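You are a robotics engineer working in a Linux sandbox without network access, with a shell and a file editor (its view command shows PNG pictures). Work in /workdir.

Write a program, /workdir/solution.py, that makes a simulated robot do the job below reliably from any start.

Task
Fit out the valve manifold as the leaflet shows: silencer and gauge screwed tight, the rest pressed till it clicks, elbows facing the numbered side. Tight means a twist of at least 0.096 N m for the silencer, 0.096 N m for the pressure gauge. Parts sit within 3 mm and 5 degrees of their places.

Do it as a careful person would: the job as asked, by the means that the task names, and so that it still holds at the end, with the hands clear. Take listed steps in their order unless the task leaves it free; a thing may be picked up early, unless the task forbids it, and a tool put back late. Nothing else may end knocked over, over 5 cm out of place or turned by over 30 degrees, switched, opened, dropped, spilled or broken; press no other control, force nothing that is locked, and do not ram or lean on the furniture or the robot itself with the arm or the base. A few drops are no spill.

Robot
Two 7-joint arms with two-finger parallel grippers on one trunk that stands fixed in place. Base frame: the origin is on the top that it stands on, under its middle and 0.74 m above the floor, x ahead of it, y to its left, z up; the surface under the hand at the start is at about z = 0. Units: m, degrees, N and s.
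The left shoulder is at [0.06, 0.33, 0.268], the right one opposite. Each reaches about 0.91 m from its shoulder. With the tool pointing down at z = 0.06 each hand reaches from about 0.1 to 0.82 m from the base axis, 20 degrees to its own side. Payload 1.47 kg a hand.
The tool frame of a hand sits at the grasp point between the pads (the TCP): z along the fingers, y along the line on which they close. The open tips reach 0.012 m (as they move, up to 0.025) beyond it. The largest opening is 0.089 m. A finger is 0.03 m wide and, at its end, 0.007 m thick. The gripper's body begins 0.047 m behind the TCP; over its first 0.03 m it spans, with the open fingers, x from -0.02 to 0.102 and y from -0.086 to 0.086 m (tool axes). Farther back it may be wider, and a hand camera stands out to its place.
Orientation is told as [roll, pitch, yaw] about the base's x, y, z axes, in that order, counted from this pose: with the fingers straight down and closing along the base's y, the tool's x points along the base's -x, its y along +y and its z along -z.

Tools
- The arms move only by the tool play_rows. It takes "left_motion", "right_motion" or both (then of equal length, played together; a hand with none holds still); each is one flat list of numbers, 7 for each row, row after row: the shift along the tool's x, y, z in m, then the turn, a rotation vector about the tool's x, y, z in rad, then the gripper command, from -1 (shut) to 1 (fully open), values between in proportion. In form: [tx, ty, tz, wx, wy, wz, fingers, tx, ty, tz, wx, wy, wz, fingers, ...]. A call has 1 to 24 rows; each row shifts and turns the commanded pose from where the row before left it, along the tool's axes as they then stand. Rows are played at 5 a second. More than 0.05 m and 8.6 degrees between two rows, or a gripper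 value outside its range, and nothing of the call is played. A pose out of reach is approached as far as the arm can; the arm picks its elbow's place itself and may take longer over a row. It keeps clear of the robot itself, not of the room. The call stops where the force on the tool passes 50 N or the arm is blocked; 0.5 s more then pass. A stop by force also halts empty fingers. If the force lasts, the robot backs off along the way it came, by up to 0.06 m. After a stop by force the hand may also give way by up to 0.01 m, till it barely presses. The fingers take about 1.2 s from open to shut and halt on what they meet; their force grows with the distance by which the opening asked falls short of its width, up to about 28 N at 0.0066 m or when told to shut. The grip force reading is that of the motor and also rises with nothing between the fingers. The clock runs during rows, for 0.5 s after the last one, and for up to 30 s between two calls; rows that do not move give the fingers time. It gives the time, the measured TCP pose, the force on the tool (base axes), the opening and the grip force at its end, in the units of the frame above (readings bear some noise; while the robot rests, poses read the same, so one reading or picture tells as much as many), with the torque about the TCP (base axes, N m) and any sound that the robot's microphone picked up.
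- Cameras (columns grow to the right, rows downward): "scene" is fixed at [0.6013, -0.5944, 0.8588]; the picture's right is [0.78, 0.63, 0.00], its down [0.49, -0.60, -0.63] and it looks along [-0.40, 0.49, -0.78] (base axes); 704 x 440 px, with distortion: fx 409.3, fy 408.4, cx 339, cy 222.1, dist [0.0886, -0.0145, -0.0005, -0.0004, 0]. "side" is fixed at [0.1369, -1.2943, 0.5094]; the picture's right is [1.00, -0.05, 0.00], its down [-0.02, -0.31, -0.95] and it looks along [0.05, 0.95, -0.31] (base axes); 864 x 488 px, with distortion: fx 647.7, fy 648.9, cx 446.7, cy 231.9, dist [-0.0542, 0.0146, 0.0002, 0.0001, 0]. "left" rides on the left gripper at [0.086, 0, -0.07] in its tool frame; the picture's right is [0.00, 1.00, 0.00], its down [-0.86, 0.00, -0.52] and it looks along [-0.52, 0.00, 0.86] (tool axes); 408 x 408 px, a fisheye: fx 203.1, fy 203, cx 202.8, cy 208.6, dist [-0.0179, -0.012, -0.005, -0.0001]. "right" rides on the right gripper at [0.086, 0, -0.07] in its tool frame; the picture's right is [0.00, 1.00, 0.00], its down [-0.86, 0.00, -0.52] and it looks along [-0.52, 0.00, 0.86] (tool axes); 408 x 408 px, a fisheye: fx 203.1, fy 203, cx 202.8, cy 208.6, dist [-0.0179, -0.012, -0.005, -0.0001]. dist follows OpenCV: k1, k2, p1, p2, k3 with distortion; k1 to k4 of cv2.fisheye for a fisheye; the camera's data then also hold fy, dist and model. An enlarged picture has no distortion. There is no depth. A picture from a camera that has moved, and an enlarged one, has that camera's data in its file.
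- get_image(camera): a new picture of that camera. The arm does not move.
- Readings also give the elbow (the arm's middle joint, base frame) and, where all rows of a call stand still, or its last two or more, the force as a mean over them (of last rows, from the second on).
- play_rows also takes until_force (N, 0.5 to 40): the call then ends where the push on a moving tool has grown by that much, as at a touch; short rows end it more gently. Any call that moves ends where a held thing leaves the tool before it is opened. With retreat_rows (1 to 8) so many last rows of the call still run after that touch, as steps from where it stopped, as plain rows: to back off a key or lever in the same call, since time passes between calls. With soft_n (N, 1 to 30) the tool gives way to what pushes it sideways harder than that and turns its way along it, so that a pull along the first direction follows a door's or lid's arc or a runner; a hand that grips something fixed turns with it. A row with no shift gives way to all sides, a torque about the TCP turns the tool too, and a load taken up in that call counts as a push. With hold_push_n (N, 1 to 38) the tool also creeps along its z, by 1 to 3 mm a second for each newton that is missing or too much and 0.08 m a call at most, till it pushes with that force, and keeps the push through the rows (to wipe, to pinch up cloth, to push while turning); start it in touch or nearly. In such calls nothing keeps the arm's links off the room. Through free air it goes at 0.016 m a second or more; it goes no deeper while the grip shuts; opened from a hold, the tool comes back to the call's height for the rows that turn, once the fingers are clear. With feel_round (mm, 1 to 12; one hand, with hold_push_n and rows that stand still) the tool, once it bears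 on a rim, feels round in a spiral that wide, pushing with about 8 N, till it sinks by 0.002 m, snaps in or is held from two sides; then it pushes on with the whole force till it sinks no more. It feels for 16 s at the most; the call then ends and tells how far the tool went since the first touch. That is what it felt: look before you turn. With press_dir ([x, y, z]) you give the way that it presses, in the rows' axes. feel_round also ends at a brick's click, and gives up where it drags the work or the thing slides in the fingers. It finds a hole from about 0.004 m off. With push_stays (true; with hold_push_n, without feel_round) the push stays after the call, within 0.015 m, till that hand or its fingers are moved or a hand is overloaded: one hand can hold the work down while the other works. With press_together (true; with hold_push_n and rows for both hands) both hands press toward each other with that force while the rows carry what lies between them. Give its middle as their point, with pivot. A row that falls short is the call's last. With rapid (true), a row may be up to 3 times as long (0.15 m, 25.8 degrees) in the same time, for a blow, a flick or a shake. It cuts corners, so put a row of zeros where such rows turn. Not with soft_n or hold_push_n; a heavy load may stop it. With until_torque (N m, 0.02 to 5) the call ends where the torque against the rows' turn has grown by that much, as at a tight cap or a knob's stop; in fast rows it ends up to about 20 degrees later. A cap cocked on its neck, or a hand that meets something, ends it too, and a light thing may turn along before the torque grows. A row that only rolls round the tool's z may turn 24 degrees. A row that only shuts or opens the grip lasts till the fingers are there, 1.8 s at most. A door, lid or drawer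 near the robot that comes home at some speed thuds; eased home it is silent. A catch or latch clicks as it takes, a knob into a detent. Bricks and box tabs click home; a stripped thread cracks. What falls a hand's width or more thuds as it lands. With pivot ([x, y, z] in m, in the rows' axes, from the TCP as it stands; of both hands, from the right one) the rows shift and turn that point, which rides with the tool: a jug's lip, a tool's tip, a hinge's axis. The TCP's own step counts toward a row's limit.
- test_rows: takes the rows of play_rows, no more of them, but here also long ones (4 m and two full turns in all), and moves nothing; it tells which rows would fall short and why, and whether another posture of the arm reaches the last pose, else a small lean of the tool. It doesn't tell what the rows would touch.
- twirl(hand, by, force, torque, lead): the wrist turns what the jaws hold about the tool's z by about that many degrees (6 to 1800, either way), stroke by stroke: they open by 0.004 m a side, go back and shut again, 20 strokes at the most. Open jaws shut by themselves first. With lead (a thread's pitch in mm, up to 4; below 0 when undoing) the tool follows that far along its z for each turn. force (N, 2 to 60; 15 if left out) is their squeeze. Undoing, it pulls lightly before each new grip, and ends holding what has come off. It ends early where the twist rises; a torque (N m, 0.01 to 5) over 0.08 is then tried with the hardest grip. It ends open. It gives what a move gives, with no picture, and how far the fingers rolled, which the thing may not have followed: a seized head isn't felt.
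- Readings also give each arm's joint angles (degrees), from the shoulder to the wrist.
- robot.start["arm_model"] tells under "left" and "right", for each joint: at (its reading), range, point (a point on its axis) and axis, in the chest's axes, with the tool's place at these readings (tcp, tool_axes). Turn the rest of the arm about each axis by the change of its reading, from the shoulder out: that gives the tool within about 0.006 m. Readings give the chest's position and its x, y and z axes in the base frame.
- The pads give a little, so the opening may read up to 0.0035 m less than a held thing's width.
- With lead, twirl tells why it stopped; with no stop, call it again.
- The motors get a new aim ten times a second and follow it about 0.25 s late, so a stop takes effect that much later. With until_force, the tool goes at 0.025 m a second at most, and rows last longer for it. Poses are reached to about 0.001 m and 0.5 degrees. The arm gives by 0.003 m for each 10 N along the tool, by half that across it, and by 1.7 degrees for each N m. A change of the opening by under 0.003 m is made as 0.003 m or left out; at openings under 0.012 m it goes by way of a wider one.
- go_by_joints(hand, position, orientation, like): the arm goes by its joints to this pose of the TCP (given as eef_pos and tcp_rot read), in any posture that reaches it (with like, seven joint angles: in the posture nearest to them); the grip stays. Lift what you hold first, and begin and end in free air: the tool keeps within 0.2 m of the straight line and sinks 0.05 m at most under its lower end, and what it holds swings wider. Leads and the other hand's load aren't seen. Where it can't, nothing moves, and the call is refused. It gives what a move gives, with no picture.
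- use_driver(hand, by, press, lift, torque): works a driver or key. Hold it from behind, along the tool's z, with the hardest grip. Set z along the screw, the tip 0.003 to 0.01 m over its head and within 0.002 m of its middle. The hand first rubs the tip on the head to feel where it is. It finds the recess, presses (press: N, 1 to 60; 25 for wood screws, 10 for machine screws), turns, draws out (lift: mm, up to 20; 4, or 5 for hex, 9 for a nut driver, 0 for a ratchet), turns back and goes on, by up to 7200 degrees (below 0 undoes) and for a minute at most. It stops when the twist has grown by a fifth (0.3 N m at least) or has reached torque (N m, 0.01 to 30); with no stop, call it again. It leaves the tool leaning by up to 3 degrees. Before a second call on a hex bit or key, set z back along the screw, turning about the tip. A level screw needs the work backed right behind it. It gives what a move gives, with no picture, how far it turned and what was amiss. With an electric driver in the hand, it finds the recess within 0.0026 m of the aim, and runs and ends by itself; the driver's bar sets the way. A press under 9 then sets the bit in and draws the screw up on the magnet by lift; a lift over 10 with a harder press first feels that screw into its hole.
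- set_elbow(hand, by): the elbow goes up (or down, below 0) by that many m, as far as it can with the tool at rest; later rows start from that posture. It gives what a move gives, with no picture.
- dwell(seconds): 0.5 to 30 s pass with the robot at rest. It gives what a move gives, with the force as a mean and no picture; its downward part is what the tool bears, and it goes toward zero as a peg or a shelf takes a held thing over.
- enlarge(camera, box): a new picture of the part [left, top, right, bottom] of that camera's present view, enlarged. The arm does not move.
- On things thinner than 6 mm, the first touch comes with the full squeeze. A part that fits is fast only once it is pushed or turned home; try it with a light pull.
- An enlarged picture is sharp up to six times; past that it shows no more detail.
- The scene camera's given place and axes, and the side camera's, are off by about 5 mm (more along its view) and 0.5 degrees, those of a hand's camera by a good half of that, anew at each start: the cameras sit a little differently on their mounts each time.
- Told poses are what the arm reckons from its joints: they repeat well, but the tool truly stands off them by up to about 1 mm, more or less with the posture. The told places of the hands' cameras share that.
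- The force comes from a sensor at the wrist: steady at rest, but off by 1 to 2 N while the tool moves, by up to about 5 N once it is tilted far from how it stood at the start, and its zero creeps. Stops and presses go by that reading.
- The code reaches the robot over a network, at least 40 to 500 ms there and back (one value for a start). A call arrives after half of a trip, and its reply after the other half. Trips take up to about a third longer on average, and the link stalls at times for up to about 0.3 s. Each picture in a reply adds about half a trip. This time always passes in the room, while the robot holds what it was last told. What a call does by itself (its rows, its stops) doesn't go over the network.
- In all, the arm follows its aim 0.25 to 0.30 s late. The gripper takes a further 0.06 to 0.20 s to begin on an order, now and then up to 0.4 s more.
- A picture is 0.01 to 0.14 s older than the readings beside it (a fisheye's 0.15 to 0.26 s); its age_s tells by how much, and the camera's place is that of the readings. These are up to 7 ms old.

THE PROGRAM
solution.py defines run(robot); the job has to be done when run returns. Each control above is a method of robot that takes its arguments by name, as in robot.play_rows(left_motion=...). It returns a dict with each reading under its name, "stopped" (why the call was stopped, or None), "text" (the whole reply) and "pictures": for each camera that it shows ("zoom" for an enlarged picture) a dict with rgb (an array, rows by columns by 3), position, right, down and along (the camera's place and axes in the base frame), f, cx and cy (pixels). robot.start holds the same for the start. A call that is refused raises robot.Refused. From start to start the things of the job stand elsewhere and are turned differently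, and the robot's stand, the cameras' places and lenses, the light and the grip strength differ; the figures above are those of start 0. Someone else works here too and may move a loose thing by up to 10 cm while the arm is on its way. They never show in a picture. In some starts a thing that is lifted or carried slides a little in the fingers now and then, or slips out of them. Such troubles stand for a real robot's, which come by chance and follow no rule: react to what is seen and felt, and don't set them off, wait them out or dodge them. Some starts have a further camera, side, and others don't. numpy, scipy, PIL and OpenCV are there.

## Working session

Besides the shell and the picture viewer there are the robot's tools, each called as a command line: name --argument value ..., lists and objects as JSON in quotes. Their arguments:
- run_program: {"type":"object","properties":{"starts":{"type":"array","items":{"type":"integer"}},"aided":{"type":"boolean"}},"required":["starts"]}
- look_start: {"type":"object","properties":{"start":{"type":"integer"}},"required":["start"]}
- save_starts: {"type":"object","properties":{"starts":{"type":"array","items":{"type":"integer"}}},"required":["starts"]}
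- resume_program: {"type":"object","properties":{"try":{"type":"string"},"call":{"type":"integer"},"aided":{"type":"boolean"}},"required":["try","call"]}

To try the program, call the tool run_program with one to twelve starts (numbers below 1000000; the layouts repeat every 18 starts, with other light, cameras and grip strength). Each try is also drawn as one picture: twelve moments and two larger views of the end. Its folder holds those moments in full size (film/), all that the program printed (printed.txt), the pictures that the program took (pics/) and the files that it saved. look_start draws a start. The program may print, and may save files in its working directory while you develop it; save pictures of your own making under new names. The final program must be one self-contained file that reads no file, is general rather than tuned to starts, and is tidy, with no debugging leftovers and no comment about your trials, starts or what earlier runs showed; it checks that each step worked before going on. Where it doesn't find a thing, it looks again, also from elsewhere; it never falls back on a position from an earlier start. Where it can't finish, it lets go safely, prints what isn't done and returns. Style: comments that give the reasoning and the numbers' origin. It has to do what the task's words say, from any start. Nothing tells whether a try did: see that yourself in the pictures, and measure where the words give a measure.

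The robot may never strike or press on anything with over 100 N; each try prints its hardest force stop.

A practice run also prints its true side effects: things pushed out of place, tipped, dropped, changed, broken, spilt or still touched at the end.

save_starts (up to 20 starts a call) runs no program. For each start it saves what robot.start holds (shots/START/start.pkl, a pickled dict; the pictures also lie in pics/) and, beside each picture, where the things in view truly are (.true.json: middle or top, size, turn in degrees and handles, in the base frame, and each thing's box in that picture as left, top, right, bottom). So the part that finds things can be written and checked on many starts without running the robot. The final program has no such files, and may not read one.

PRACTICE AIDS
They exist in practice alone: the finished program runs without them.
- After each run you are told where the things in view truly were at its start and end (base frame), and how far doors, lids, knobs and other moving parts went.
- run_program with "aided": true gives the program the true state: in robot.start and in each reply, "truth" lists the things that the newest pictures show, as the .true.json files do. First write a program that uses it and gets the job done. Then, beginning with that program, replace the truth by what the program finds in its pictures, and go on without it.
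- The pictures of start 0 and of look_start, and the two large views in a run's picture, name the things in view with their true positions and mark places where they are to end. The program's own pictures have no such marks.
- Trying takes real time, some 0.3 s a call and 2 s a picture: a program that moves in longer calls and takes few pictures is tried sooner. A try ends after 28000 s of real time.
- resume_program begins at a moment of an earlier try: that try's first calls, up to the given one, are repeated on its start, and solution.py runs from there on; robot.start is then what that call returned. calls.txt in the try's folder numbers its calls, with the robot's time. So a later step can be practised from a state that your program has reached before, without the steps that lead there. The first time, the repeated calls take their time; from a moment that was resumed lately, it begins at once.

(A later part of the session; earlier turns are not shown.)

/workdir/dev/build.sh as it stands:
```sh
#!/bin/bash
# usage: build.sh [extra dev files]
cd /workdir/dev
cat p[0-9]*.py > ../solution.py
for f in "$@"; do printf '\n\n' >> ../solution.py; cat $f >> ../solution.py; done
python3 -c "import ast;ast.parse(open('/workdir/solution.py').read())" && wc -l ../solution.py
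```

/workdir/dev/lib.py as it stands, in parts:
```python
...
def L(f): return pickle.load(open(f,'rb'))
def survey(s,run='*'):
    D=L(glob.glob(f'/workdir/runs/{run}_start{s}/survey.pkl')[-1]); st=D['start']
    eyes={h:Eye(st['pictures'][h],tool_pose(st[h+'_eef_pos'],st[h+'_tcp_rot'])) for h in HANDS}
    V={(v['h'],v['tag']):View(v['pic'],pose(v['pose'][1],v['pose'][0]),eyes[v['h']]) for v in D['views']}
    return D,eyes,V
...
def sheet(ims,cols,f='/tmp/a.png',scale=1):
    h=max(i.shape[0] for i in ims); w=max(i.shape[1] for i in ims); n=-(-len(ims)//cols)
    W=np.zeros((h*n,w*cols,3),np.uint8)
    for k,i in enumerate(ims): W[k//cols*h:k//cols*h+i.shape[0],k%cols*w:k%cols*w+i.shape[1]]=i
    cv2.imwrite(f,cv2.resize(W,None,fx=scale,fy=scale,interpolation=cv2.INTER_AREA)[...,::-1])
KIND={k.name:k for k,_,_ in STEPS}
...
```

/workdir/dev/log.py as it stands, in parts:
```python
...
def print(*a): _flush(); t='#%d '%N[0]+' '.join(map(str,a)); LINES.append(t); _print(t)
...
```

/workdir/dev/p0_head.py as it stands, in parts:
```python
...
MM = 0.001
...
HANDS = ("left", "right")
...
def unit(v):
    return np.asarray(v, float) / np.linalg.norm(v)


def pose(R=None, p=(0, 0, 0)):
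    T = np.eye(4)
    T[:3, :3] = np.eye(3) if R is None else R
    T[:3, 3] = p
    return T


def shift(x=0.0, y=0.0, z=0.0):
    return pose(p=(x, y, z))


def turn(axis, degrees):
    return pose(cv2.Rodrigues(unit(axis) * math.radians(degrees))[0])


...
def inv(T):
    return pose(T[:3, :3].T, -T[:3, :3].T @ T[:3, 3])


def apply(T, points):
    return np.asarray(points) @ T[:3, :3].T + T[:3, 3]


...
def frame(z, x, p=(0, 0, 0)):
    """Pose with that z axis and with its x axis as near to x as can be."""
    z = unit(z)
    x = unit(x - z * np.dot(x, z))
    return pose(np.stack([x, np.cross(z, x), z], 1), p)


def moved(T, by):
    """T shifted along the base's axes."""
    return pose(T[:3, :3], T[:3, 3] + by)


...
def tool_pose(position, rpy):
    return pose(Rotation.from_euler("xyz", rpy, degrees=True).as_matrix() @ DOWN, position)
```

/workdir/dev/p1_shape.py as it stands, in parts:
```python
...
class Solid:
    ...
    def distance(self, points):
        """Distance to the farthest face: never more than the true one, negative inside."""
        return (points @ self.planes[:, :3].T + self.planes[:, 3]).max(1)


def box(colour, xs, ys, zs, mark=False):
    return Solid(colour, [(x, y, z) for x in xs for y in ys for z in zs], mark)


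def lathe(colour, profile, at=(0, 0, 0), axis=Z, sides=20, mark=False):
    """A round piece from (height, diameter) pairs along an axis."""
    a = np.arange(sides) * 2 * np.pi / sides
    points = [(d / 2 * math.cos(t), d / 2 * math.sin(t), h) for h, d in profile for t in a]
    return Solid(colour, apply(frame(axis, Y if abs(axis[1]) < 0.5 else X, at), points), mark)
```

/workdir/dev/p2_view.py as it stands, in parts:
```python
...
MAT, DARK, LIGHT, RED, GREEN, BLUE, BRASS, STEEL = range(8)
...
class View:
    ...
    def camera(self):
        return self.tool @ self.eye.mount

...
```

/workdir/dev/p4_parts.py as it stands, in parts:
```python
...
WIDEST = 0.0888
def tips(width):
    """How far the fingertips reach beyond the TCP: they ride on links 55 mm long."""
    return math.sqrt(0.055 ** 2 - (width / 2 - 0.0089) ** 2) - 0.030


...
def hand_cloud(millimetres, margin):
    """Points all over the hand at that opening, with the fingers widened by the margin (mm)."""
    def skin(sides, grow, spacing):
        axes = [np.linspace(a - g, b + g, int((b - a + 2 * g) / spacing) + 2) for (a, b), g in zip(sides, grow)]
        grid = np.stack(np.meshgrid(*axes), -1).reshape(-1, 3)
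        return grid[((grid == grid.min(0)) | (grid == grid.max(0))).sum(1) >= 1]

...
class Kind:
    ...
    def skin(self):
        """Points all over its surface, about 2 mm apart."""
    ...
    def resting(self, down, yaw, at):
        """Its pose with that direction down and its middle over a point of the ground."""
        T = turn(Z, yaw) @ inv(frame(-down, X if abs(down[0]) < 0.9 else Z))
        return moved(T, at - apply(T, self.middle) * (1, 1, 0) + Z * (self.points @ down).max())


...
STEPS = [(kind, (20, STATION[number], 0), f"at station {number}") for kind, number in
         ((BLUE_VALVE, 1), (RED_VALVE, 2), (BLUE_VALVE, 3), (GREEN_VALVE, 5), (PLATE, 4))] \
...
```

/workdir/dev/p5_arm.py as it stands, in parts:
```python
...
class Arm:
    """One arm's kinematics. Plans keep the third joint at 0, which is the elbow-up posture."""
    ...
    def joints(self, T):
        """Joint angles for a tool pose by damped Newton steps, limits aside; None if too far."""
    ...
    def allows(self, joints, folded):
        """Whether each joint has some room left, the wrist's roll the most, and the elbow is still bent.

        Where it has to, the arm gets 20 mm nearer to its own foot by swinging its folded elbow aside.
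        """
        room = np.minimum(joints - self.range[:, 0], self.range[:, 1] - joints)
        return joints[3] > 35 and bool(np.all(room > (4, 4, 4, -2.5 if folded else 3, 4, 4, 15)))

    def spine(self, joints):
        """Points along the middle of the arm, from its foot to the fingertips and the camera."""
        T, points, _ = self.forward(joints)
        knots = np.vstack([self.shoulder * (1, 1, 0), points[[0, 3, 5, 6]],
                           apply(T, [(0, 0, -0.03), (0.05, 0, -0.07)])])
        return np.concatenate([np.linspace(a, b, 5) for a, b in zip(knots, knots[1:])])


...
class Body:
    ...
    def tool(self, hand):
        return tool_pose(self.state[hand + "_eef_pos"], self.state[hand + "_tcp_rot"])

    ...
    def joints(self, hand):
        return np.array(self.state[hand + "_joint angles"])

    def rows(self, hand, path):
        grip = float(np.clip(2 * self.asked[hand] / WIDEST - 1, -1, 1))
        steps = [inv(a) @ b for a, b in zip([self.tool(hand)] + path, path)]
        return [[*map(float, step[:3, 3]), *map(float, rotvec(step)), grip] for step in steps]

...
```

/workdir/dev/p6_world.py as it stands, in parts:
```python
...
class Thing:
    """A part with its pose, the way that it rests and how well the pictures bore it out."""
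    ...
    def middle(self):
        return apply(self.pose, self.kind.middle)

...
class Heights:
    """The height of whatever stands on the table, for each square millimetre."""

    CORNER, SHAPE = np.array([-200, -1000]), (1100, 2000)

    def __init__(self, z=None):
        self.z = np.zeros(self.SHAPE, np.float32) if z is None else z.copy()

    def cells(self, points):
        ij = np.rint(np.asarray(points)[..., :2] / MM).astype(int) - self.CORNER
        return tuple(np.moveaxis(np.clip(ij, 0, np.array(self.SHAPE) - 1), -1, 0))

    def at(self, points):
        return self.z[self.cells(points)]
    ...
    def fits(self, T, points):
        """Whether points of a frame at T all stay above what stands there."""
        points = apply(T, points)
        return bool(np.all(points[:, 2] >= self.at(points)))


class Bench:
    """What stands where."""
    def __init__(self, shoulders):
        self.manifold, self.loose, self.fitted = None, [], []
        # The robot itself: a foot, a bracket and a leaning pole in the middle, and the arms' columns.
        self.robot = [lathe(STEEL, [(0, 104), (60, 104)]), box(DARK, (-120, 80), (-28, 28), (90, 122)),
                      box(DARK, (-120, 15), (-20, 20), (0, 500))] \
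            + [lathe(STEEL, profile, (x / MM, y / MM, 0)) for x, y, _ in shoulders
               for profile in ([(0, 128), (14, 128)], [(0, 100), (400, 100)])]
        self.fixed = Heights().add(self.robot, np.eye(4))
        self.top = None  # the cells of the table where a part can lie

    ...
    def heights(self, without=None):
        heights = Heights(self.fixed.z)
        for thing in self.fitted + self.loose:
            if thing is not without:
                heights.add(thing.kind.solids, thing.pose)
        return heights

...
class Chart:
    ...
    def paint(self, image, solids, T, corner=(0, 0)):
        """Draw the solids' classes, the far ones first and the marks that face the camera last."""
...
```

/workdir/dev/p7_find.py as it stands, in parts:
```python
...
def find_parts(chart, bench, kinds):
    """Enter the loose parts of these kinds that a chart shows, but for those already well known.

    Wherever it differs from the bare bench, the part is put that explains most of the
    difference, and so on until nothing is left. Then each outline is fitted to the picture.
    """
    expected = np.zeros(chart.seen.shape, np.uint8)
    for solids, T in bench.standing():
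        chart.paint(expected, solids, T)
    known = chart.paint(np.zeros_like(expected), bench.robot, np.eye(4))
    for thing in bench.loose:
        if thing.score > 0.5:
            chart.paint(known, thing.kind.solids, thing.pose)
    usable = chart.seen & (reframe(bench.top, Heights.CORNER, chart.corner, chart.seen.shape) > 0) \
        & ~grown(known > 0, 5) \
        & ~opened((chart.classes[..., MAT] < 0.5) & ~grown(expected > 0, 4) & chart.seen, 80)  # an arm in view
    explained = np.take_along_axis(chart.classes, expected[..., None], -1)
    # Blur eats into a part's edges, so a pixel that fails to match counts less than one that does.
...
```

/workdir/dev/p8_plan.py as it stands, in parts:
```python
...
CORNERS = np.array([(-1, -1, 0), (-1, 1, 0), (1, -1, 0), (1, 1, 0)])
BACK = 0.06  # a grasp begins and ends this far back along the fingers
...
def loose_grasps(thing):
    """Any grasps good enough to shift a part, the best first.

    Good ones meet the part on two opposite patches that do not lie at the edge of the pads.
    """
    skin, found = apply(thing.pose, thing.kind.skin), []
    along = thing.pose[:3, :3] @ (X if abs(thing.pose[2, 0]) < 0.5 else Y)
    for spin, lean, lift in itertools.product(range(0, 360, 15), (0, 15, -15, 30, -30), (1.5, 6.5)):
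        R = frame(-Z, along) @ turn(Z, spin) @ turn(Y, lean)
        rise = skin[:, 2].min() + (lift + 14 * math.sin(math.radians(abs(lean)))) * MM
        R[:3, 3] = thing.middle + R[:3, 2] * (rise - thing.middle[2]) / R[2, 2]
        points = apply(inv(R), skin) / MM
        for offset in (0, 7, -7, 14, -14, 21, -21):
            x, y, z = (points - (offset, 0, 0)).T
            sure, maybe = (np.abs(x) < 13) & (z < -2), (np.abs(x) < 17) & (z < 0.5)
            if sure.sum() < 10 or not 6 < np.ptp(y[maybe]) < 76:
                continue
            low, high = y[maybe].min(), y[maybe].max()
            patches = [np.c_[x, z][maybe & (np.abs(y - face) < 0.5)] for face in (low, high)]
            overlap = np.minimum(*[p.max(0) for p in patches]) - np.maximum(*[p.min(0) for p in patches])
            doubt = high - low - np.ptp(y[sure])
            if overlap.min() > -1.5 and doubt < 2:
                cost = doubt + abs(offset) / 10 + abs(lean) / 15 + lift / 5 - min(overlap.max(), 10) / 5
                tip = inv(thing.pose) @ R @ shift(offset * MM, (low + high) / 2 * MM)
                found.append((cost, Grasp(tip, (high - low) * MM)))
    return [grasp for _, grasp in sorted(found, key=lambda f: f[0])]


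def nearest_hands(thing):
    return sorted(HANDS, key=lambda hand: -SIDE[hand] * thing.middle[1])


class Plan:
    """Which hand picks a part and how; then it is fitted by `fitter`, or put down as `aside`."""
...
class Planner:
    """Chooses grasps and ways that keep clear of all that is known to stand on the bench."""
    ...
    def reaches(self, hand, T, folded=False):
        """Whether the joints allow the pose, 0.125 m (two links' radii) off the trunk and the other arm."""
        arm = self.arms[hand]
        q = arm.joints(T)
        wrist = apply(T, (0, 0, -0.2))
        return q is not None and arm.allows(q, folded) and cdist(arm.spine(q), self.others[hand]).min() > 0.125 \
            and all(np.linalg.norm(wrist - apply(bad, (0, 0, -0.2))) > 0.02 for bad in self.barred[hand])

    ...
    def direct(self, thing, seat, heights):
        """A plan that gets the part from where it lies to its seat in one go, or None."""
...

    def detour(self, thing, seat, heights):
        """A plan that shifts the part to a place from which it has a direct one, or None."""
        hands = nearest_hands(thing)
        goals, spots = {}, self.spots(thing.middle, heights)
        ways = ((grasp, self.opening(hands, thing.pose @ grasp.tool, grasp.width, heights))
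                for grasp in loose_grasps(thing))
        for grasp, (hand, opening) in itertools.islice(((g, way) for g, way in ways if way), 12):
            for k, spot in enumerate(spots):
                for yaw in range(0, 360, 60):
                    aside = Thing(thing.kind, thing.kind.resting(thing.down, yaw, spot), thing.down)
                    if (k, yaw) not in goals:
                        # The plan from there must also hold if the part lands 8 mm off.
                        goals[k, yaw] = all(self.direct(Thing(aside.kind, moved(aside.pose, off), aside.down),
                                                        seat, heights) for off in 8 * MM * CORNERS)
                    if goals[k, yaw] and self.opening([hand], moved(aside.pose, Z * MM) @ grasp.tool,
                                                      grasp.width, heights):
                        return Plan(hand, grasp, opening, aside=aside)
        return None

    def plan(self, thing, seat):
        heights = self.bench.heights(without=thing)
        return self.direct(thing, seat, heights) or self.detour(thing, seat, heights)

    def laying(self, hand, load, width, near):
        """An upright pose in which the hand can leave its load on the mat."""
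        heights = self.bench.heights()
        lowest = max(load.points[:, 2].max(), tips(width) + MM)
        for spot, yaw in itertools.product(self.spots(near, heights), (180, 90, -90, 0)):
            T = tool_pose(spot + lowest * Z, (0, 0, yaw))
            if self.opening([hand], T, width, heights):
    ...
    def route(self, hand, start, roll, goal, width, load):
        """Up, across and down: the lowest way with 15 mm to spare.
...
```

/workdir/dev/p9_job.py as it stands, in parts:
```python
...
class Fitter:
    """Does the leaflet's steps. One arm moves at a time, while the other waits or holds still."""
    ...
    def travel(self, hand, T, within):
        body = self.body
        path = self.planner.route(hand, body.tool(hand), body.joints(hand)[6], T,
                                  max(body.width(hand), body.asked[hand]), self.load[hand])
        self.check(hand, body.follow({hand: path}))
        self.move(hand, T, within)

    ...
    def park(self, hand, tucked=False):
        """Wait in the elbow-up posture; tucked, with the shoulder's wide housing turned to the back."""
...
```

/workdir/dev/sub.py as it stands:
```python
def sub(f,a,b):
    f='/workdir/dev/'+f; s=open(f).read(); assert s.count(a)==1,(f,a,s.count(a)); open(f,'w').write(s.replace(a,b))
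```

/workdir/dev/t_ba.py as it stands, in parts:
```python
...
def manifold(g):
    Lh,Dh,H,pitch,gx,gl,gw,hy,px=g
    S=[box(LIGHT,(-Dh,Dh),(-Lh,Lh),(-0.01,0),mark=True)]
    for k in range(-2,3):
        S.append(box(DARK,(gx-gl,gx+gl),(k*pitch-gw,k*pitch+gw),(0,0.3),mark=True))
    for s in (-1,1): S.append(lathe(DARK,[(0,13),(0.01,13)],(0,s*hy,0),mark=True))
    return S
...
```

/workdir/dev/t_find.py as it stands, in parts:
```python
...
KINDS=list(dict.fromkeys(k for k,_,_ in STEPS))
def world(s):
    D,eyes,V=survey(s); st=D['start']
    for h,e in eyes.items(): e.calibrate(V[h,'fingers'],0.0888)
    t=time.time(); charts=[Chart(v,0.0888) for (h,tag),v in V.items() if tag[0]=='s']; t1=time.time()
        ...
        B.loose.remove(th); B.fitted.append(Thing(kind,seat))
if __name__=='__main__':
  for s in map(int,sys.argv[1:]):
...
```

View /workdir/runs/021_start72/film.png

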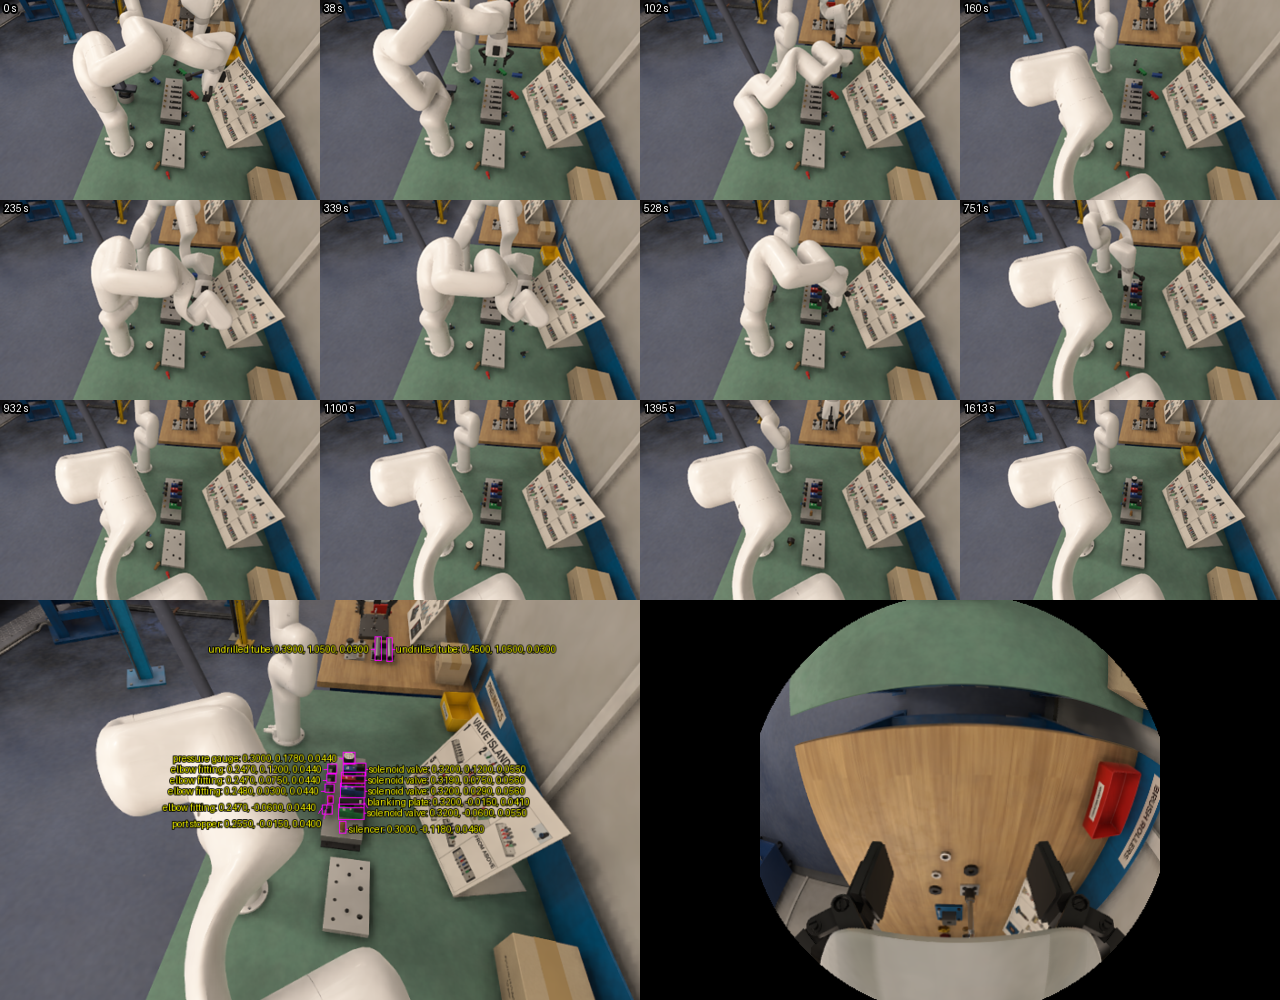

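```bash
cd /workdir; for d in runs/008* runs/009* runs/012* runs/01[4-9]* runs/020*; do echo $d $(stat -c %y $d/solution.py | cut -c12-19) $(stat -c %y $d/printed.txt | cut -c12-19) $(ls $d/pics | wc -l) $(tail -1 $d/calls.txt); done; ls -la --time-style=full-iso runs/021_start72/pics | grep png | awk '{print substr($7,1,8),$9}' | awk 'NR%6==1' | tr '\n' ' '; ls runs/021_start72/pics | wc -l; nproc
```

```text
runs/008_start20 12:43:15 12:43:16 40 25 35.9 s get_image
runs/008_start25 12:43:16 12:43:16 40 25 27.2 s get_image
runs/008_start26 12:43:17 12:43:18 40 25 27.9 s get_image
runs/008_start27 12:43:18 12:43:19 40 25 41.1 s get_image
runs/008_start32 12:43:51 12:43:51 40 25 29.4 s get_image
runs/008_start33 12:43:53 12:43:53 40 27 40.4 s get_image
runs/009_start45 12:50:11 12:51:54 36 40 60.0 s go_by_joints
runs/009_start63 12:50:12 12:51:54 36 40 59.3 s go_by_joints
runs/012_start46 13:06:57 13:07:20 24 13 12.7 s enlarge
runs/012_start47 13:06:58 13:07:28 24 14 19.4 s enlarge
runs/012_start48 13:06:59 13:07:24 24 14 15.0 s enlarge
runs/012_start50 13:07:02 13:07:28 24 13 15.5 s enlarge
runs/012_start51 13:07:22 13:07:46 24 14 15.1 s enlarge
runs/014_start18 13:32:30 13:57:56 232 390 1099.7 s play_rows
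runs/015_start18 14:03:28 14:15:29 70 155 369.2 s play_rows
runs/016_start18 14:18:08 14:19:22 8 28 44.4 s play_rows
runs/017_start19 14:20:55 14:22:36 8 70 86.7 s play_rows
runs/018_start19 14:24:25 14:42:51 156 295 625.0 s get_image
runs/019_start19 14:47:01 15:15:54 158 567 1176.7 s get_image
runs/020_start19 15:20:08 15:38:01 72 537 1314.9 s go_by_joints
00:00:00 000_left.png 00:00:00 015_left.png 00:00:00 036_right.png 00:00:00 096_zoom.png 00:00:00 193_zoom.png 00:00:00 271_zoom.png 00:00:00 327_left.png 00:00:00 349_zoom.png 00:00:00 418_zoom.png 00:00:00 458_right.png 00:00:00 483_zoom.png 00:00:00 559_zoom.png 00:00:00 613_left.png 00:00:00 636_zoom.png 00:00:00 664_right.png 180
2
```

```bash
cd /workdir/dev; cat > t_cache.py <<'E'
exec(open('/workdir/dev/t_find.py').read().split("if __name__")[0])
out={}
for s in (18,20,25,26,27,32,33,46,47,48,50,51,53):
    try:
        D,charts,B,tt=world(s)
    except Exception as e: print(s,'skip',repr(e)[:60]); continue
    for c in charts: find_parts(c,B,KINDS)
    st={k:v for k,v in D['start'].items() if k!='pictures'}
    out[s]=dict(start=st,manifold=B.manifold,fixed=B.fixed.z,top=B.top,loose=[(t.kind.name,t.pose,t.down,t.score) for t in B.loose])
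    print(s,len(B.loose))
pickle.dump(out,open('/tmp/worlds.pkl','wb'))
E
python3 t_cache.py
cat >> lib.py <<'E'
def cached(s,W={}):
    if not W: W.update(L('/tmp/worlds.pkl'))
    w=W[s]; arms={h:Arm(w['start'],h) for h in HANDS}; B=Bench([a.shoulder for a in arms.values()])
    B.manifold,B.fixed.z,B.top=w['manifold'],w['fixed'],w['top']; B.loose=[Thing(KIND[n],T,d,s) for n,T,d,s in w['loose']]
    return B,Planner(arms,B)
E
cat > t_np.py <<'E'
exec(open('/workdir/dev/lib.py').read())
np.set_printoptions(suppress=True,linewidth=150)
for s,name in ((47,'silencer'),(53,'stopper')):
    B,P=cached(s); th=[t for t in B.loose if t.kind.name==name][0]; B.loose=[th]; H=B.heights(without=th)
    print(s,name,th.middle.round(3),'axis',th.pose[:3,2].round(2),'man',B.manifold[:3,3].round(3))
    G=loose_grasps(th); n=0
    for g in G:
        T=th.pose@g.tool; op=min(g.width+6*MM,WIDEST)
        if all(H.fits(T@shift(z=-b),hand_cloud(round(op/MM),1)) for b in (0,.01,.03,BACK)):
            n+=1
            if n<7:
              for h in HANDS:
                a=P.arms[h]; q=a.joints(T); print('  ',h,'z',T[:3,2].round(2),'x',T[:3,0].round(2),None if q is None else (q.round(),a.allows(q,False),cdist(a.spine(q),P.others[h]).min().round(3)))
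    print(len(G),n)
E
python3 t_np.py
```

```text
18 12
20 skip KeyError(('left', 'fingers'))
25 skip KeyError(('left', 'fingers'))
26 skip KeyError(('left', 'fingers'))
27 skip KeyError(('left', 'fingers'))
32 skip KeyError(('left', 'fingers'))
33 skip KeyError(('left', 'fingers'))
46 12
47 12
48 12
50 12
51 12
53 12
47 silencer [ 0.151 -0.276  0.01 ] axis [ 0.75 -0.66 -0.  ] man [ 0.248 -0.119  0.032]
   left z [-0.22 -0.14 -0.97] x [ 0.8   0.54 -0.26] (array([78., 39.,  0., 98., 22., 40., 95.]), True, np.float64(0.112))
   right z [-0.22 -0.14 -0.97] x [ 0.8   0.54 -0.26] (array([ 32., -48.,   0., 189.,  -1.,  54.,  -2.]), False, np.float64(0.323))
   left z [-0.17 -0.19 -0.97] x [ 0.64  0.73 -0.26] (array([ 80.,  38.,   0., 101.,  21.,  34., 111.]), True, np.float64(0.105))
   right z [-0.17 -0.19 -0.97] x [ 0.64  0.73 -0.26] (array([ 36., -55.,   0., 190.,  -4.,  59., -10.]), False, np.float64(0.317))
   left z [-0.17 -0.19 -0.97] x [ 0.64  0.73 -0.26] (array([ 79.,  37.,   0., 101.,  21.,  34., 111.]), True, np.float64(0.107))
   right z [-0.17 -0.19 -0.97] x [ 0.64  0.73 -0.26] (array([ 36., -56.,   0., 190.,  -4.,  61., -10.]), False, np.float64(0.317))
   left z [-0.22 -0.14 -0.97] x [ 0.8   0.54 -0.26] (array([78., 38.,  0., 98., 22., 40., 95.]), True, np.float64(0.113))
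   right z [-0.22 -0.14 -0.97] x [ 0.8   0.54 -0.26] (array([ 32., -49.,   0., 188.,  -1.,  56.,  -2.]), False, np.float64(0.323))
372 4
53 stopper [0.092 0.026 0.007] axis [ 0.59 -0.81  0.  ] man [0.251 0.179 0.032]
248 0
```

```bash
cd /workdir/dev; python3 - <<'E'
exec(open('sub.py').read())
# overhang
sub('p6_world.py','''    CORNER, SHAPE = np.array([-200, -1000]), (1100, 2000)
''','''    CORNER, SHAPE = np.array([-200, -1000]), (1100, 2000)
    BRACKET = box(DARK, (-120, 80), (-28, 28), (90, 122))  # on the robot's foot, with free air under it
''')
sub('p6_world.py','''        return bool(np.all(points[:, 2] >= self.at(points)))''',
'''        return bool(np.all(points[:, 2] >= self.at(points))) and self.BRACKET.distance(points).min() > 5 * MM''')
sub('p6_world.py','''        # The robot itself: a foot, a bracket and a leaning pole in the middle, and the arms' columns.
        self.robot = [lathe(STEEL, [(0, 104), (60, 104)]), box(DARK, (-120, 80), (-28, 28), (90, 122)),
                      box(DARK, (-120, 15), (-20, 20), (0, 500))] \\''','''        # The robot itself: a foot and a leaning pole in the middle, and the arms' columns.
        self.robot = [lathe(STEEL, [(0, 104), (122, 104)]), box(DARK, (-120, 15), (-20, 20), (0, 500))] \\''')
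sub('p7_find.py','''chart.paint(np.zeros_like(expected), bench.robot, np.eye(4))''','''chart.paint(np.zeros_like(expected), bench.robot + [Heights.BRACKET], np.eye(4))''')
sub('p5_arm.py','''        """Points along the middle of the arm, from its foot to the fingertips and the camera."""''','''        """Points along the middle of the arm, from its foot to the gripper's body."""''')
sub('p5_arm.py','''points[[0, 3, 5, 6]],
                           apply(T, [(0, 0, -0.03), (0.05, 0, -0.07)])])''','''points[[0, 3, 5, 6]], apply(T, (0, 0, -0.09))])''')
s=open('p8_plan.py').read()
a=s.index("    for spin, lean, lift in"); b=s.index("            sure, maybe")
s=s[:a]+'''    for spin, lean, lift in itertools.product(range(0, 360, 15), (0, 15, -15, 30, -30, 45), (1.5, 6.5)):
        R = frame(-Z, along) @ turn(Z, spin) @ turn(Y, lean)
        rise = skin[:, 2].min() + (lift + 16 * math.sin(math.radians(abs(lean)))) * MM
        R[:3, 3] = thing.middle + R[:3, 2] * (rise - thing.middle[2]) / R[2, 2]
        points = apply(inv(R), skin) / MM
        for offset in (0, 7, -7, 14, -14, 21, -21):
            aside = offset * turn(Y, -lean)[:3, 0]  # along the table
            x, y, z = (points - aside).T
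'''+s[b:]
s=s.replace('''R @ shift(offset * MM, (low + high) / 2 * MM)''','''R @ pose(p=(aside + Y * (low + high) / 2) * MM)''')
a=s.index("    def detour("); b=s.index("    def plan(")
s=s[:a]+'''    def detour(self, thing, seat, heights):
        """A plan that shifts the part to a place from which it has a direct one, or None.

        A part that rests the wrong way is set down well past its balance, and drops on a better side.
        """
        kind, spots = thing.kind, self.spots(thing.middle, heights)

        @functools.lru_cache(maxsize=None)
        def serves(rest, k, yaw):  # even if the part lands 8 mm off
            down = kind.rests[rest]
            return all(self.direct(Thing(kind, kind.resting(down, yaw, spots[k] + off), down), seat, heights)
                       for off in 8 * MM * CORNERS)

        grasps = loose_grasps(thing)
        for rest in np.argsort(-np.array(kind.rests) @ thing.down):
            down = unit(kind.rests[rest] + 0.3 * thing.down)
            if kind.rests[rest] @ thing.down < -0.1 or not (kind.rests[rest][2] == -1 or abs(kind.rests[rest][1]) == 1):
                continue
            ways = ((grasp, self.opening(nearest_hands(thing), thing.pose @ grasp.tool, grasp.width, heights))
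                    for grasp in grasps if grasp.tool[:3, 2] @ down > 0.7)
            for grasp, (hand, opening) in itertools.islice(((g, way) for g, way in ways if way), 16):
                for k, yaw in itertools.product(range(len(spots)), range(0, 360, 60)):
                    aside = Thing(kind, kind.resting(down, yaw, spots[k]), kind.rests[rest])
                    if self.opening([hand], moved(aside.pose, Z * MM) @ grasp.tool, grasp.width, heights) \\
                            and serves(rest, k, yaw):
                        return Plan(hand, grasp, opening, aside=aside)
        return None

'''+s[b:]
open('p8_plan.py','w').write(s)
E
python3 - <<'E'
import pickle,sys
sys.argv=['x']
exec(open('/workdir/dev/lib.py').read())
print(turn(Y,45)[:3,:3].round(2), (frame(-Z,X)@turn(Y,45))[:3,:3].round(2))
E
python3 t_cache.py >/dev/null; cat > t_mc.py <<'E'
exec(open('/workdir/dev/lib.py').read())
np.set_printoptions(suppress=True,linewidth=150)
def say(th,p,t):
    if p is None: return 'NO PLAN %.1fs'%t
    T=th.pose@p.grasp.tool
    return '%s w%.0f/%.0f lean %.0f %s %.1fs'%(p.hand,p.grasp.width*1000,p.opening*1000,np.degrees(np.arccos(-T[2,2].clip(-1,1))),p.aside and (p.aside.middle.round(2),p.aside.down.round(1)),t)
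if __name__=='__main__':
  for s in (18,46,47,48,50,51,53):
    B,P=cached(s); print('==',s,s%18)
    for kind,place,where in STEPS:
        th=max([t for t in B.loose if t.kind is kind],key=lambda t:t.score); t=time.time(); p=P.plan(th,B.place(place))
        if p is None or p.aside and time.time()-t>2: print('  ',kind.name,th.middle.round(3),say(th,p,time.time()-t))
        B.loose.remove(th); B.fitted.append(Thing(kind,B.place(place)))
  B,P=cached(18); B.loose=[]
  for kind,place,where in [STEPS[i] for i in (0,4,9,10,11)]:
    for down in kind.rests:
      if abs(down[1])==1 or down[2]==-1: continue
      for yaw,at in ((10,(0.42,0.3,0)),(100,(0.2,-0.45,0))):
        th=Thing(kind,kind.resting(down,yaw,np.array(at)),down); t=time.time(); print(kind.name,down.round(1),say(th,P.plan(th,B.place(place)),time.time()-t))
E
python3 t_mc.py
```

```text
[[ 0.71  0.    0.71]
 [ 0.    1.    0.  ]
 [-0.71  0.    0.71]] [[ 0.71  0.    0.71]
 [ 0.   -1.    0.  ]
 [ 0.71  0.   -0.71]]
== 18 0
== 46 10
== 47 11
   silencer [ 0.151 -0.276  0.01 ] NO PLAN 0.6s
== 48 12
== 50 14
   elbow [ 0.251 -0.126  0.007] NO PLAN 0.6s
== 51 15
== 53 17
blue valve [-0.4  0.   0.9] NO PLAN 0.5s
blue valve [-0.4  0.   0.9] NO PLAN 0.4s
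blue valve [1. 0. 0.] left w20/29 lean 30 (array([0.42, 0.3 , 0.03]), array([-0., -0., -1.])) 2.7s
blue valve [1. 0. 0.] NO PLAN 7.9s
blue valve [-1. -0. -0.] left w20/29 lean 30 (array([0.42, 0.3 , 0.03]), array([-0., -0., -1.])) 4.8s
blue valve [-1. -0. -0.] NO PLAN 6.3s
blanking plate [0. 0. 1.] left w72/84 lean 30 (array([0.42, 0.3 , 0.01]), array([0., 1., 0.])) 0.8s
blanking plate [0. 0. 1.] right w72/78 lean 30 (array([ 0.28, -0.5 ,  0.01]), array([-0., -1., -0.])) 2.2s
stopper [0. 0. 1.] NO PLAN 2.6s
stopper [0. 0. 1.] NO PLAN 2.4s
silencer [0. 0. 1.] left w17/26 lean 30 (array([0.42, 0.3 , 0.01]), array([0., 1., 0.])) 2.8s
silencer [0. 0. 1.] NO PLAN 3.1s
gauge [ 0.   0.8 -0.6] left w40/52 lean 53 None 0.0s
gauge [ 0.   0.8 -0.6] right w40/52 lean 15 (array([ 0.28, -0.5 ,  0.02]), array([0., 1., 0.])) 1.0s
gauge [0. 0. 1.] left w40/52 lean 30 (array([0.42, 0.3 , 0.02]), array([0., 1., 0.])) 1.4s
gauge [0. 0. 1.] NO PLAN 3.1s
```

```bash
cd /workdir/dev; cat > t_np.py <<'E'
exec(open('/workdir/dev/lib.py').read())
np.set_printoptions(suppress=True,linewidth=150)
ims=[]
for s,name,at in ((47,'silencer',(0.151,-0.276)),(50,'elbow',(0.251,-0.126)),(53,'stopper',(0.092,0.026))):
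    B,P=cached(s); th=min(B.loose,key=lambda t:np.linalg.norm(t.middle[:2]-at))
    k=[i for i,(kk,_,_) in enumerate(STEPS) if kk is th.kind][-1]
    B.fitted=[Thing(kk,B.place(p)) for kk,p,_ in STEPS[:k]]; B.loose=[t for t in B.loose if t.kind in [kk for kk,_,_ in STEPS[k+1:]]]+[th]
    H=B.heights(); i,j=H.cells(th.middle); z=H.z[i-140:i+140,j-140:j+140][::-1,::-1]
    ims.append(cv2.resize(cv2.applyColorMap((np.sqrt(np.clip(z/0.1,0,1))*255).astype(np.uint8),cv2.COLORMAP_TURBO)[...,::-1],None,fx=1.5,fy=1.5,interpolation=cv2.INTER_NEAREST))
    H=B.heights(without=th); G=loose_grasps(th); n=0; fing=0
    print(s,name,th.middle.round(3),'axis',th.pose[:3,2].round(2),'man',B.manifold[:3,3].round(3))
    for g in G:
        T=th.pose@g.tool; op=min(g.width+6*MM,WIDEST); C=hand_cloud(round(op/MM),1); bad=[]
        for b in (0,.01,.03,BACK):
            p=apply(T@shift(z=-b),C); bad.append(C[p[:,2]<H.at(p)])
        bad=np.vstack(bad)
        if not len(bad) or bad[:,2].max()<-0.02:
            fing+=1
            if fing<9 or not len(bad) and n<5: print('   w%.0f z'%(g.width*1000),T[:3,2].round(2),'x',T[:3,0].round(2),len(bad),len(bad) and ((bad.min(0)*1000).round(),(bad.max(0)*1000).round()),[P.reaches(h,T) for h in HANDS])
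        n+=not len(bad)
    print(len(G),fing,n)
sheet(ims,3)
E
python3 t_np.py
```

```text
47 silencer [ 0.151 -0.276  0.01 ] axis [ 0.75 -0.66 -0.  ] man [ 0.248 -0.119  0.032]
   w45 z [-0.  0. -1.] x [-0.83 -0.56 -0.  ] 160 (array([ 70., -26., -94.]), array([106.,  26., -50.])) [np.False_, False]
   w45 z [-0.  0. -1.] x [0.83 0.56 0.  ] 32 (array([ -60.,  -10., -124.]), array([-60.,  10., -74.])) [np.False_, False]
   w44 z [-0.  0. -1.] x [-0.66 -0.75 -0.  ] 232 (array([  52.,   -9., -284.]), array([106.,  52., -50.])) [np.False_, False]
   w44 z [-0.  0. -1.] x [0.66 0.75 0.  ] 128 (array([ -60.,  -52., -284.]), array([-52., -10., -74.])) [np.False_, False]
   w45 z [-0.  0. -1.] x [-0.83 -0.56 -0.  ] 240 (array([  52.,  -26., -284.]), array([106.,  26., -50.])) [np.False_, False]
   w45 z [-0.  0. -1.] x [0.83 0.56 0.  ] 112 (array([ -60.,  -29., -284.]), array([-52.,  10., -74.])) [np.False_, False]
   w44 z [-0.  0. -1.] x [-0.66 -0.75 -0.  ] 312 (array([  42.,   -9., -284.]), array([106.,  52., -50.])) [np.False_, False]
   w44 z [-0.  0. -1.] x [0.66 0.75 0.  ] 232 (array([ -60.,  -52., -284.]), array([-42.,   0., -73.])) [np.False_, False]
397 38 0
50 elbow [ 0.251 -0.126  0.007] axis [-0.42 -0.91 -0.  ] man [0.251 0.081 0.032]
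256 0 0
53 stopper [0.092 0.026 0.007] axis [ 0.59 -0.81  0.  ] man [0.251 0.179 0.032]
   w34 z [-0. -0. -1.] x [0.81 0.59 0.  ] 15 (array([-60., -37., -91.]), array([-42., -10., -73.])) [True, np.False_]
   w34 z [-0. -0. -1.] x [-0.81 -0.59 -0.  ] 94 (array([ 42.,  -9., -94.]), array([106.,  37., -50.])) [True, np.False_]
   w35 z [-0. -0. -1.] x [-0.93 -0.36 -0.  ] 141 (array([ 52., -26., -94.]), array([106.,  26., -50.])) [True, np.False_]
   w35 z [-0. -0. -1.] x [0.63 0.78 0.  ] 31 (array([-60., -56., -91.]), array([-32., -10., -42.])) [True, np.False_]
   w35 z [-0. -0. -1.] x [-0.63 -0.78 -0.  ] 66 (array([ 32.,   9., -94.]), array([106.,  56., -42.])) [True, np.False_]
   w35 z [-0. -0. -1.] x [0.93 0.36 0.  ] 9 (array([-60., -29., -91.]), array([-60.,  10., -74.])) [True, np.False_]
   w34 z [-0. -0. -1.] x [0.81 0.59 0.  ] 6 (array([-60., -29., -91.]), array([-60., -10., -74.])) [True, np.False_]
   w34 z [-0. -0. -1.] x [0.81 0.59 0.  ] 31 (array([-60., -56., -91.]), array([-32.,  10., -42.])) [True, np.False_]
   w35 z [-0.16 -0.2  -0.97] x [ 0.61  0.75 -0.26] 0 0 [True, True]
   w35 z [-0.16 -0.2  -0.97] x [ 0.61  0.75 -0.26] 0 0 [True, True]
   w15 z [-0.42  0.57 -0.71] x [-0.42  0.57  0.71] 0 0 [False, True]
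   w21 z [-0.26  0.04 -0.97] x [ 0.95 -0.15 -0.26] 0 0 [True, True]
   w35 z [-0.31 -0.39 -0.87] x [ 0.54  0.67 -0.5 ] 0 0 [True, True]
292 128 16
```

View /tmp/a.png

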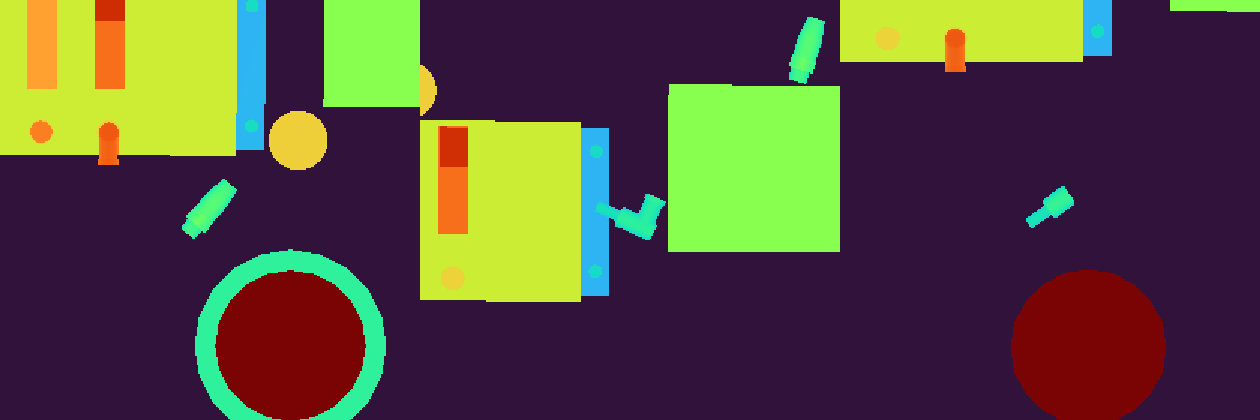

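```bash
cd /workdir/dev; cat > e11.py <<'E'
import re
def run(robot):
    F=Fitter(robot); b=F.body
    F.park('right',tucked=True); b.asked['left']=0.028
    F.travel('left',tool_pose((0.33,-0.1,0.2),(0,0,150)),5)
    def probe(c,az,spin,lean,first=[1]):
        d=turn(Z,az)[:3,0]; out=[]
        R=turn(np.cross(Z,d),lean)@frame(-Z,d)@turn(Z,spin)
        def at(r): return pose(R[:3,:3],np.array(c)+d*r+0.008*Z)@shift(z=-tips(0.028))
        a=b.arms['left']; q=a.joints(at(0.2))
        if q is None or not a.allows(q,False): return '  x '
        way=F.planner.route('left',b.tool('left'),b.joints('left')[6],moved(at(0.2),0.15*Z),0.028,None)
        way=way[::max(1,len(way)//8)]+[moved(at(0.2),0.15*Z),at(0.2)]+[at(r) for r in np.arange(0.17,0.065,-0.01)]
        t=robot.test_rows(left_motion=sum(b.rows('left',way),[]))['text']
        if first: first.pop(); print(t[:400])
        m=re.findall(r'row (\d+): ([^;]*); short by ([\d.]+)',t)
        if not m: return ' <70'
        k=int(m[0][0])-(len(way)-11)
        return '%4.0f%s'%(180-10*k+float(m[0][2])*1000,'' if 'body' in m[0][1] else '?') if k>0 else ' far'
    for name,c,azs in (('col',(0.06,-0.33,0),(0,32,70)),('foot',(0,0,0),(-30,15,50))):
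        for az in azs:
            print(name,az,' | '.join('s%d:'%spin+''.join(probe(c,az,spin,lean) for lean in (0,15,30,45)) for spin in (0,90,-90)))
E
./build.sh e11.py
```

```text
1553 ../solution.py
```

run_program --starts '[47]' --aided true

```text
start 47: the program crashed; ended at 21 s after 5 calls; force stops 0; side effects: none; picture: runs/022_start47/film.png
truly, at the start (base frame, m): solenoid valve middle [0.389, 0.127, 0.01], turned -109.0 degrees; solenoid valve middle [0.383, -0.135, 0.01], turned -160.0 degrees; solenoid valve middle [0.268, 0.17, 0.01], turned -22.0 degrees; blanking plate middle [0.155, 0.208, 0.009], turned -81.0 degrees; solenoid valve middle [0.386, 0.272, 0.01], turned -147.0 degrees; elbow fitting middle [0.183, -0.611, 0.007], turned -102.0 degrees; elbow fitting middle [0.386, -0.577, 0.007], turned -161.0 degrees; elbow fitting middle [0.189, -0.447, 0.007], turned -171.0 degrees; elbow fitting middle [0.105, -0.171, 0.007], turned 1.0 degrees; port stopper middle [0.38, -0.33, 0.007], turned 160.0 degrees; pressure gauge middle [0.199, -0.337, 0.02], turned -165.0 degrees; silencer middle [0.153, -0.277, 0.008], turned 53.0 degrees; leaflet middle [0.641, -0.091, 0.133], turned -86.0 degrees
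truly, at the end (base frame, m): solenoid valve middle [0.389, 0.127, 0.01], turned -109.0 degrees; solenoid valve middle [0.383, -0.135, 0.01], turned -160.0 degrees; solenoid valve middle [0.268, 0.17, 0.01], turned -22.0 degrees; blanking plate middle [0.155, 0.208, 0.009], turned -81.0 degrees; solenoid valve middle [0.386, 0.272, 0.01], turned -147.0 degrees; elbow fitting middle [0.183, -0.611, 0.007], turned -102.0 degrees; elbow fitting middle [0.386, -0.577, 0.007], turned -161.0 degrees; elbow fitting middle [0.189, -0.447, 0.007], turned -171.0 degrees; elbow fitting middle [0.105, -0.171, 0.007], turned 1.0 degrees; port stopper middle [0.38, -0.33, 0.007], turned 160.0 degrees; pressure gauge middle [0.199, -0.337, 0.02], turned -165.0 degrees; silencer middle [0.153, -0.277, 0.008], turned 53.0 degrees; leaflet middle [0.641, -0.091, 0.133], turned -86.0 degrees; supply carton middle [0.675, -0.63, 0.05], turned -94.0 degrees
left hand would fall short: row 18, 19, 20, 21, 22, 23 (row 18: the arm would meet the robot's body; short by 0.008 m and 0.0 degrees; no clear posture reaches the last pose from here)
Traceback (most recent call last):
  File "solution.py", line 1553, in run
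    print(name,az,' | '.join('s%d:'%spin+''.join(probe(c,az,spin,lean) for lean in (0,15,30,45)) for spin in (0,90,-90)))
                  ~~~~~~~~~~^^^^^^^^^^^^^^^^^^^^^^^^^^^^^^^^^^^^^^^^^^^^^^^^^^^^^^^^^^^^^^^^^^^^^^^^^^^^^^^^^^^^^^^^^^^^
  File "solution.py", line 1553, in <genexpr>
    print(name,az,' | '.join('s%d:'%spin+''.join(probe(c,az,spin,lean) for lean in (0,15,30,45)) for spin in (0,90,-90)))
                                         ~~~~~~~^^^^^^^^^^^^^^^^^^^^^^^^^^^^^^^^^^^^^^^^^^^^^^^^
  File "solution.py", line 1553, in <genexpr>
    print(name,az,' | '.join('s%d:'%spin+''.join(probe(c,az,spin,lean) for lean in (0,15,30,45)) for spin in (0,90,-90)))
                                                 ~~~~~^^^^^^^^^^^^^^^^
  File "solution.py", line 1543, in probe
    way=F.planner.route('left',b.tool('left'),b.joints('left')[6],moved(at(0.2),0.15*Z),0.028,None)
  File "solution.py", line 1180, in route
    raise Trouble(f"the {hand} hand has no free way to {goal[:3, 3].round(2)}")
<run_path>.Trouble: the left hand has no free way to [ 0.27 -0.33  0.18]
```

```bash
cd /workdir/dev; python3 - <<'E'
exec(open('sub.py').read())
sub('e11.py','''        way=F.planner.route('left',b.tool('left'),b.joints('left')[6],moved(at(0.2),0.15*Z),0.028,None)
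''','''        try: way=F.planner.route('left',b.tool('left'),b.joints('left')[6],moved(at(0.25),0.15*Z),0.028,None)
        except Trouble: return '  nw'
''')
sub('e11.py',"way=way[::max(1,len(way)//8)]+[moved(at(0.2),0.15*Z),at(0.2)]","way=way[::-(-len(way)//10)]+[moved(at(0.25),0.15*Z),at(0.2)]")
sub('e11.py',"        if first: first.pop(); print(t[:400])\n","")
E
./build.sh e11.py
```

```text
1553 ../solution.py
```

run_program --starts '[47]' --aided true

```text
start 47: the program ran to its end; ended at 44 s after 52 calls; force stops 0; side effects: none; picture: runs/023_start47/film.png
truly, at the start (base frame, m): solenoid valve middle [0.389, 0.127, 0.01], turned -109.0 degrees; solenoid valve middle [0.383, -0.135, 0.01], turned -160.0 degrees; solenoid valve middle [0.268, 0.17, 0.01], turned -22.0 degrees; blanking plate middle [0.155, 0.208, 0.009], turned -81.0 degrees; solenoid valve middle [0.386, 0.272, 0.01], turned -147.0 degrees; elbow fitting middle [0.183, -0.611, 0.007], turned -102.0 degrees; elbow fitting middle [0.386, -0.577, 0.007], turned -161.0 degrees; elbow fitting middle [0.189, -0.447, 0.007], turned -171.0 degrees; elbow fitting middle [0.105, -0.171, 0.007], turned 1.0 degrees; port stopper middle [0.38, -0.33, 0.007], turned 160.0 degrees; pressure gauge middle [0.199, -0.337, 0.02], turned -165.0 degrees; silencer middle [0.153, -0.277, 0.008], turned 53.0 degrees; leaflet middle [0.641, -0.091, 0.133], turned -86.0 degrees
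truly, at the end (base frame, m): solenoid valve middle [0.389, 0.127, 0.01], turned -109.0 degrees; solenoid valve middle [0.383, -0.135, 0.01], turned -160.0 degrees; solenoid valve middle [0.268, 0.17, 0.01], turned -22.0 degrees; blanking plate middle [0.155, 0.208, 0.009], turned -81.0 degrees; solenoid valve middle [0.386, 0.272, 0.01], turned -147.0 degrees; elbow fitting middle [0.183, -0.611, 0.007], turned -102.0 degrees; elbow fitting middle [0.386, -0.577, 0.007], turned -161.0 degrees; elbow fitting middle [0.189, -0.447, 0.007], turned -171.0 degrees; elbow fitting middle [0.105, -0.171, 0.007], turned 1.0 degrees; port stopper middle [0.38, -0.33, 0.007], turned 160.0 degrees; pressure gauge middle [0.199, -0.337, 0.02], turned -165.0 degrees; silencer middle [0.153, -0.277, 0.008], turned 53.0 degrees; leaflet middle [0.641, -0.091, 0.133], turned -86.0 degrees; supply carton middle [0.675, -0.63, 0.05], turned -94.0 degrees
col 0 s0:  nw  nw  x   x  | s90:  nw  nw  x   x  | s-90:  x   nw  x   x 
col 32 s0: 125  96  85  79 | s90: 147 126 100  96 | s-90:  x   x  101  96
col 70 s0: 119?  89  78 <70 | s90: 139 118  93  88 | s-90: 139 118  92  88
foot -30 s0: <70 <70 <70 <70 | s90:  99  79  75 <70 | s-90:  99  79  75 <70
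foot 15 s0: <70 <70 <70 <70 | s90:  99  79  75 <70 | s-90:  x   79  75 <70
foot 50 s0:  x   x   x  160 | s90:  x   x   x  160 | s-90:  x   x   x  far
```

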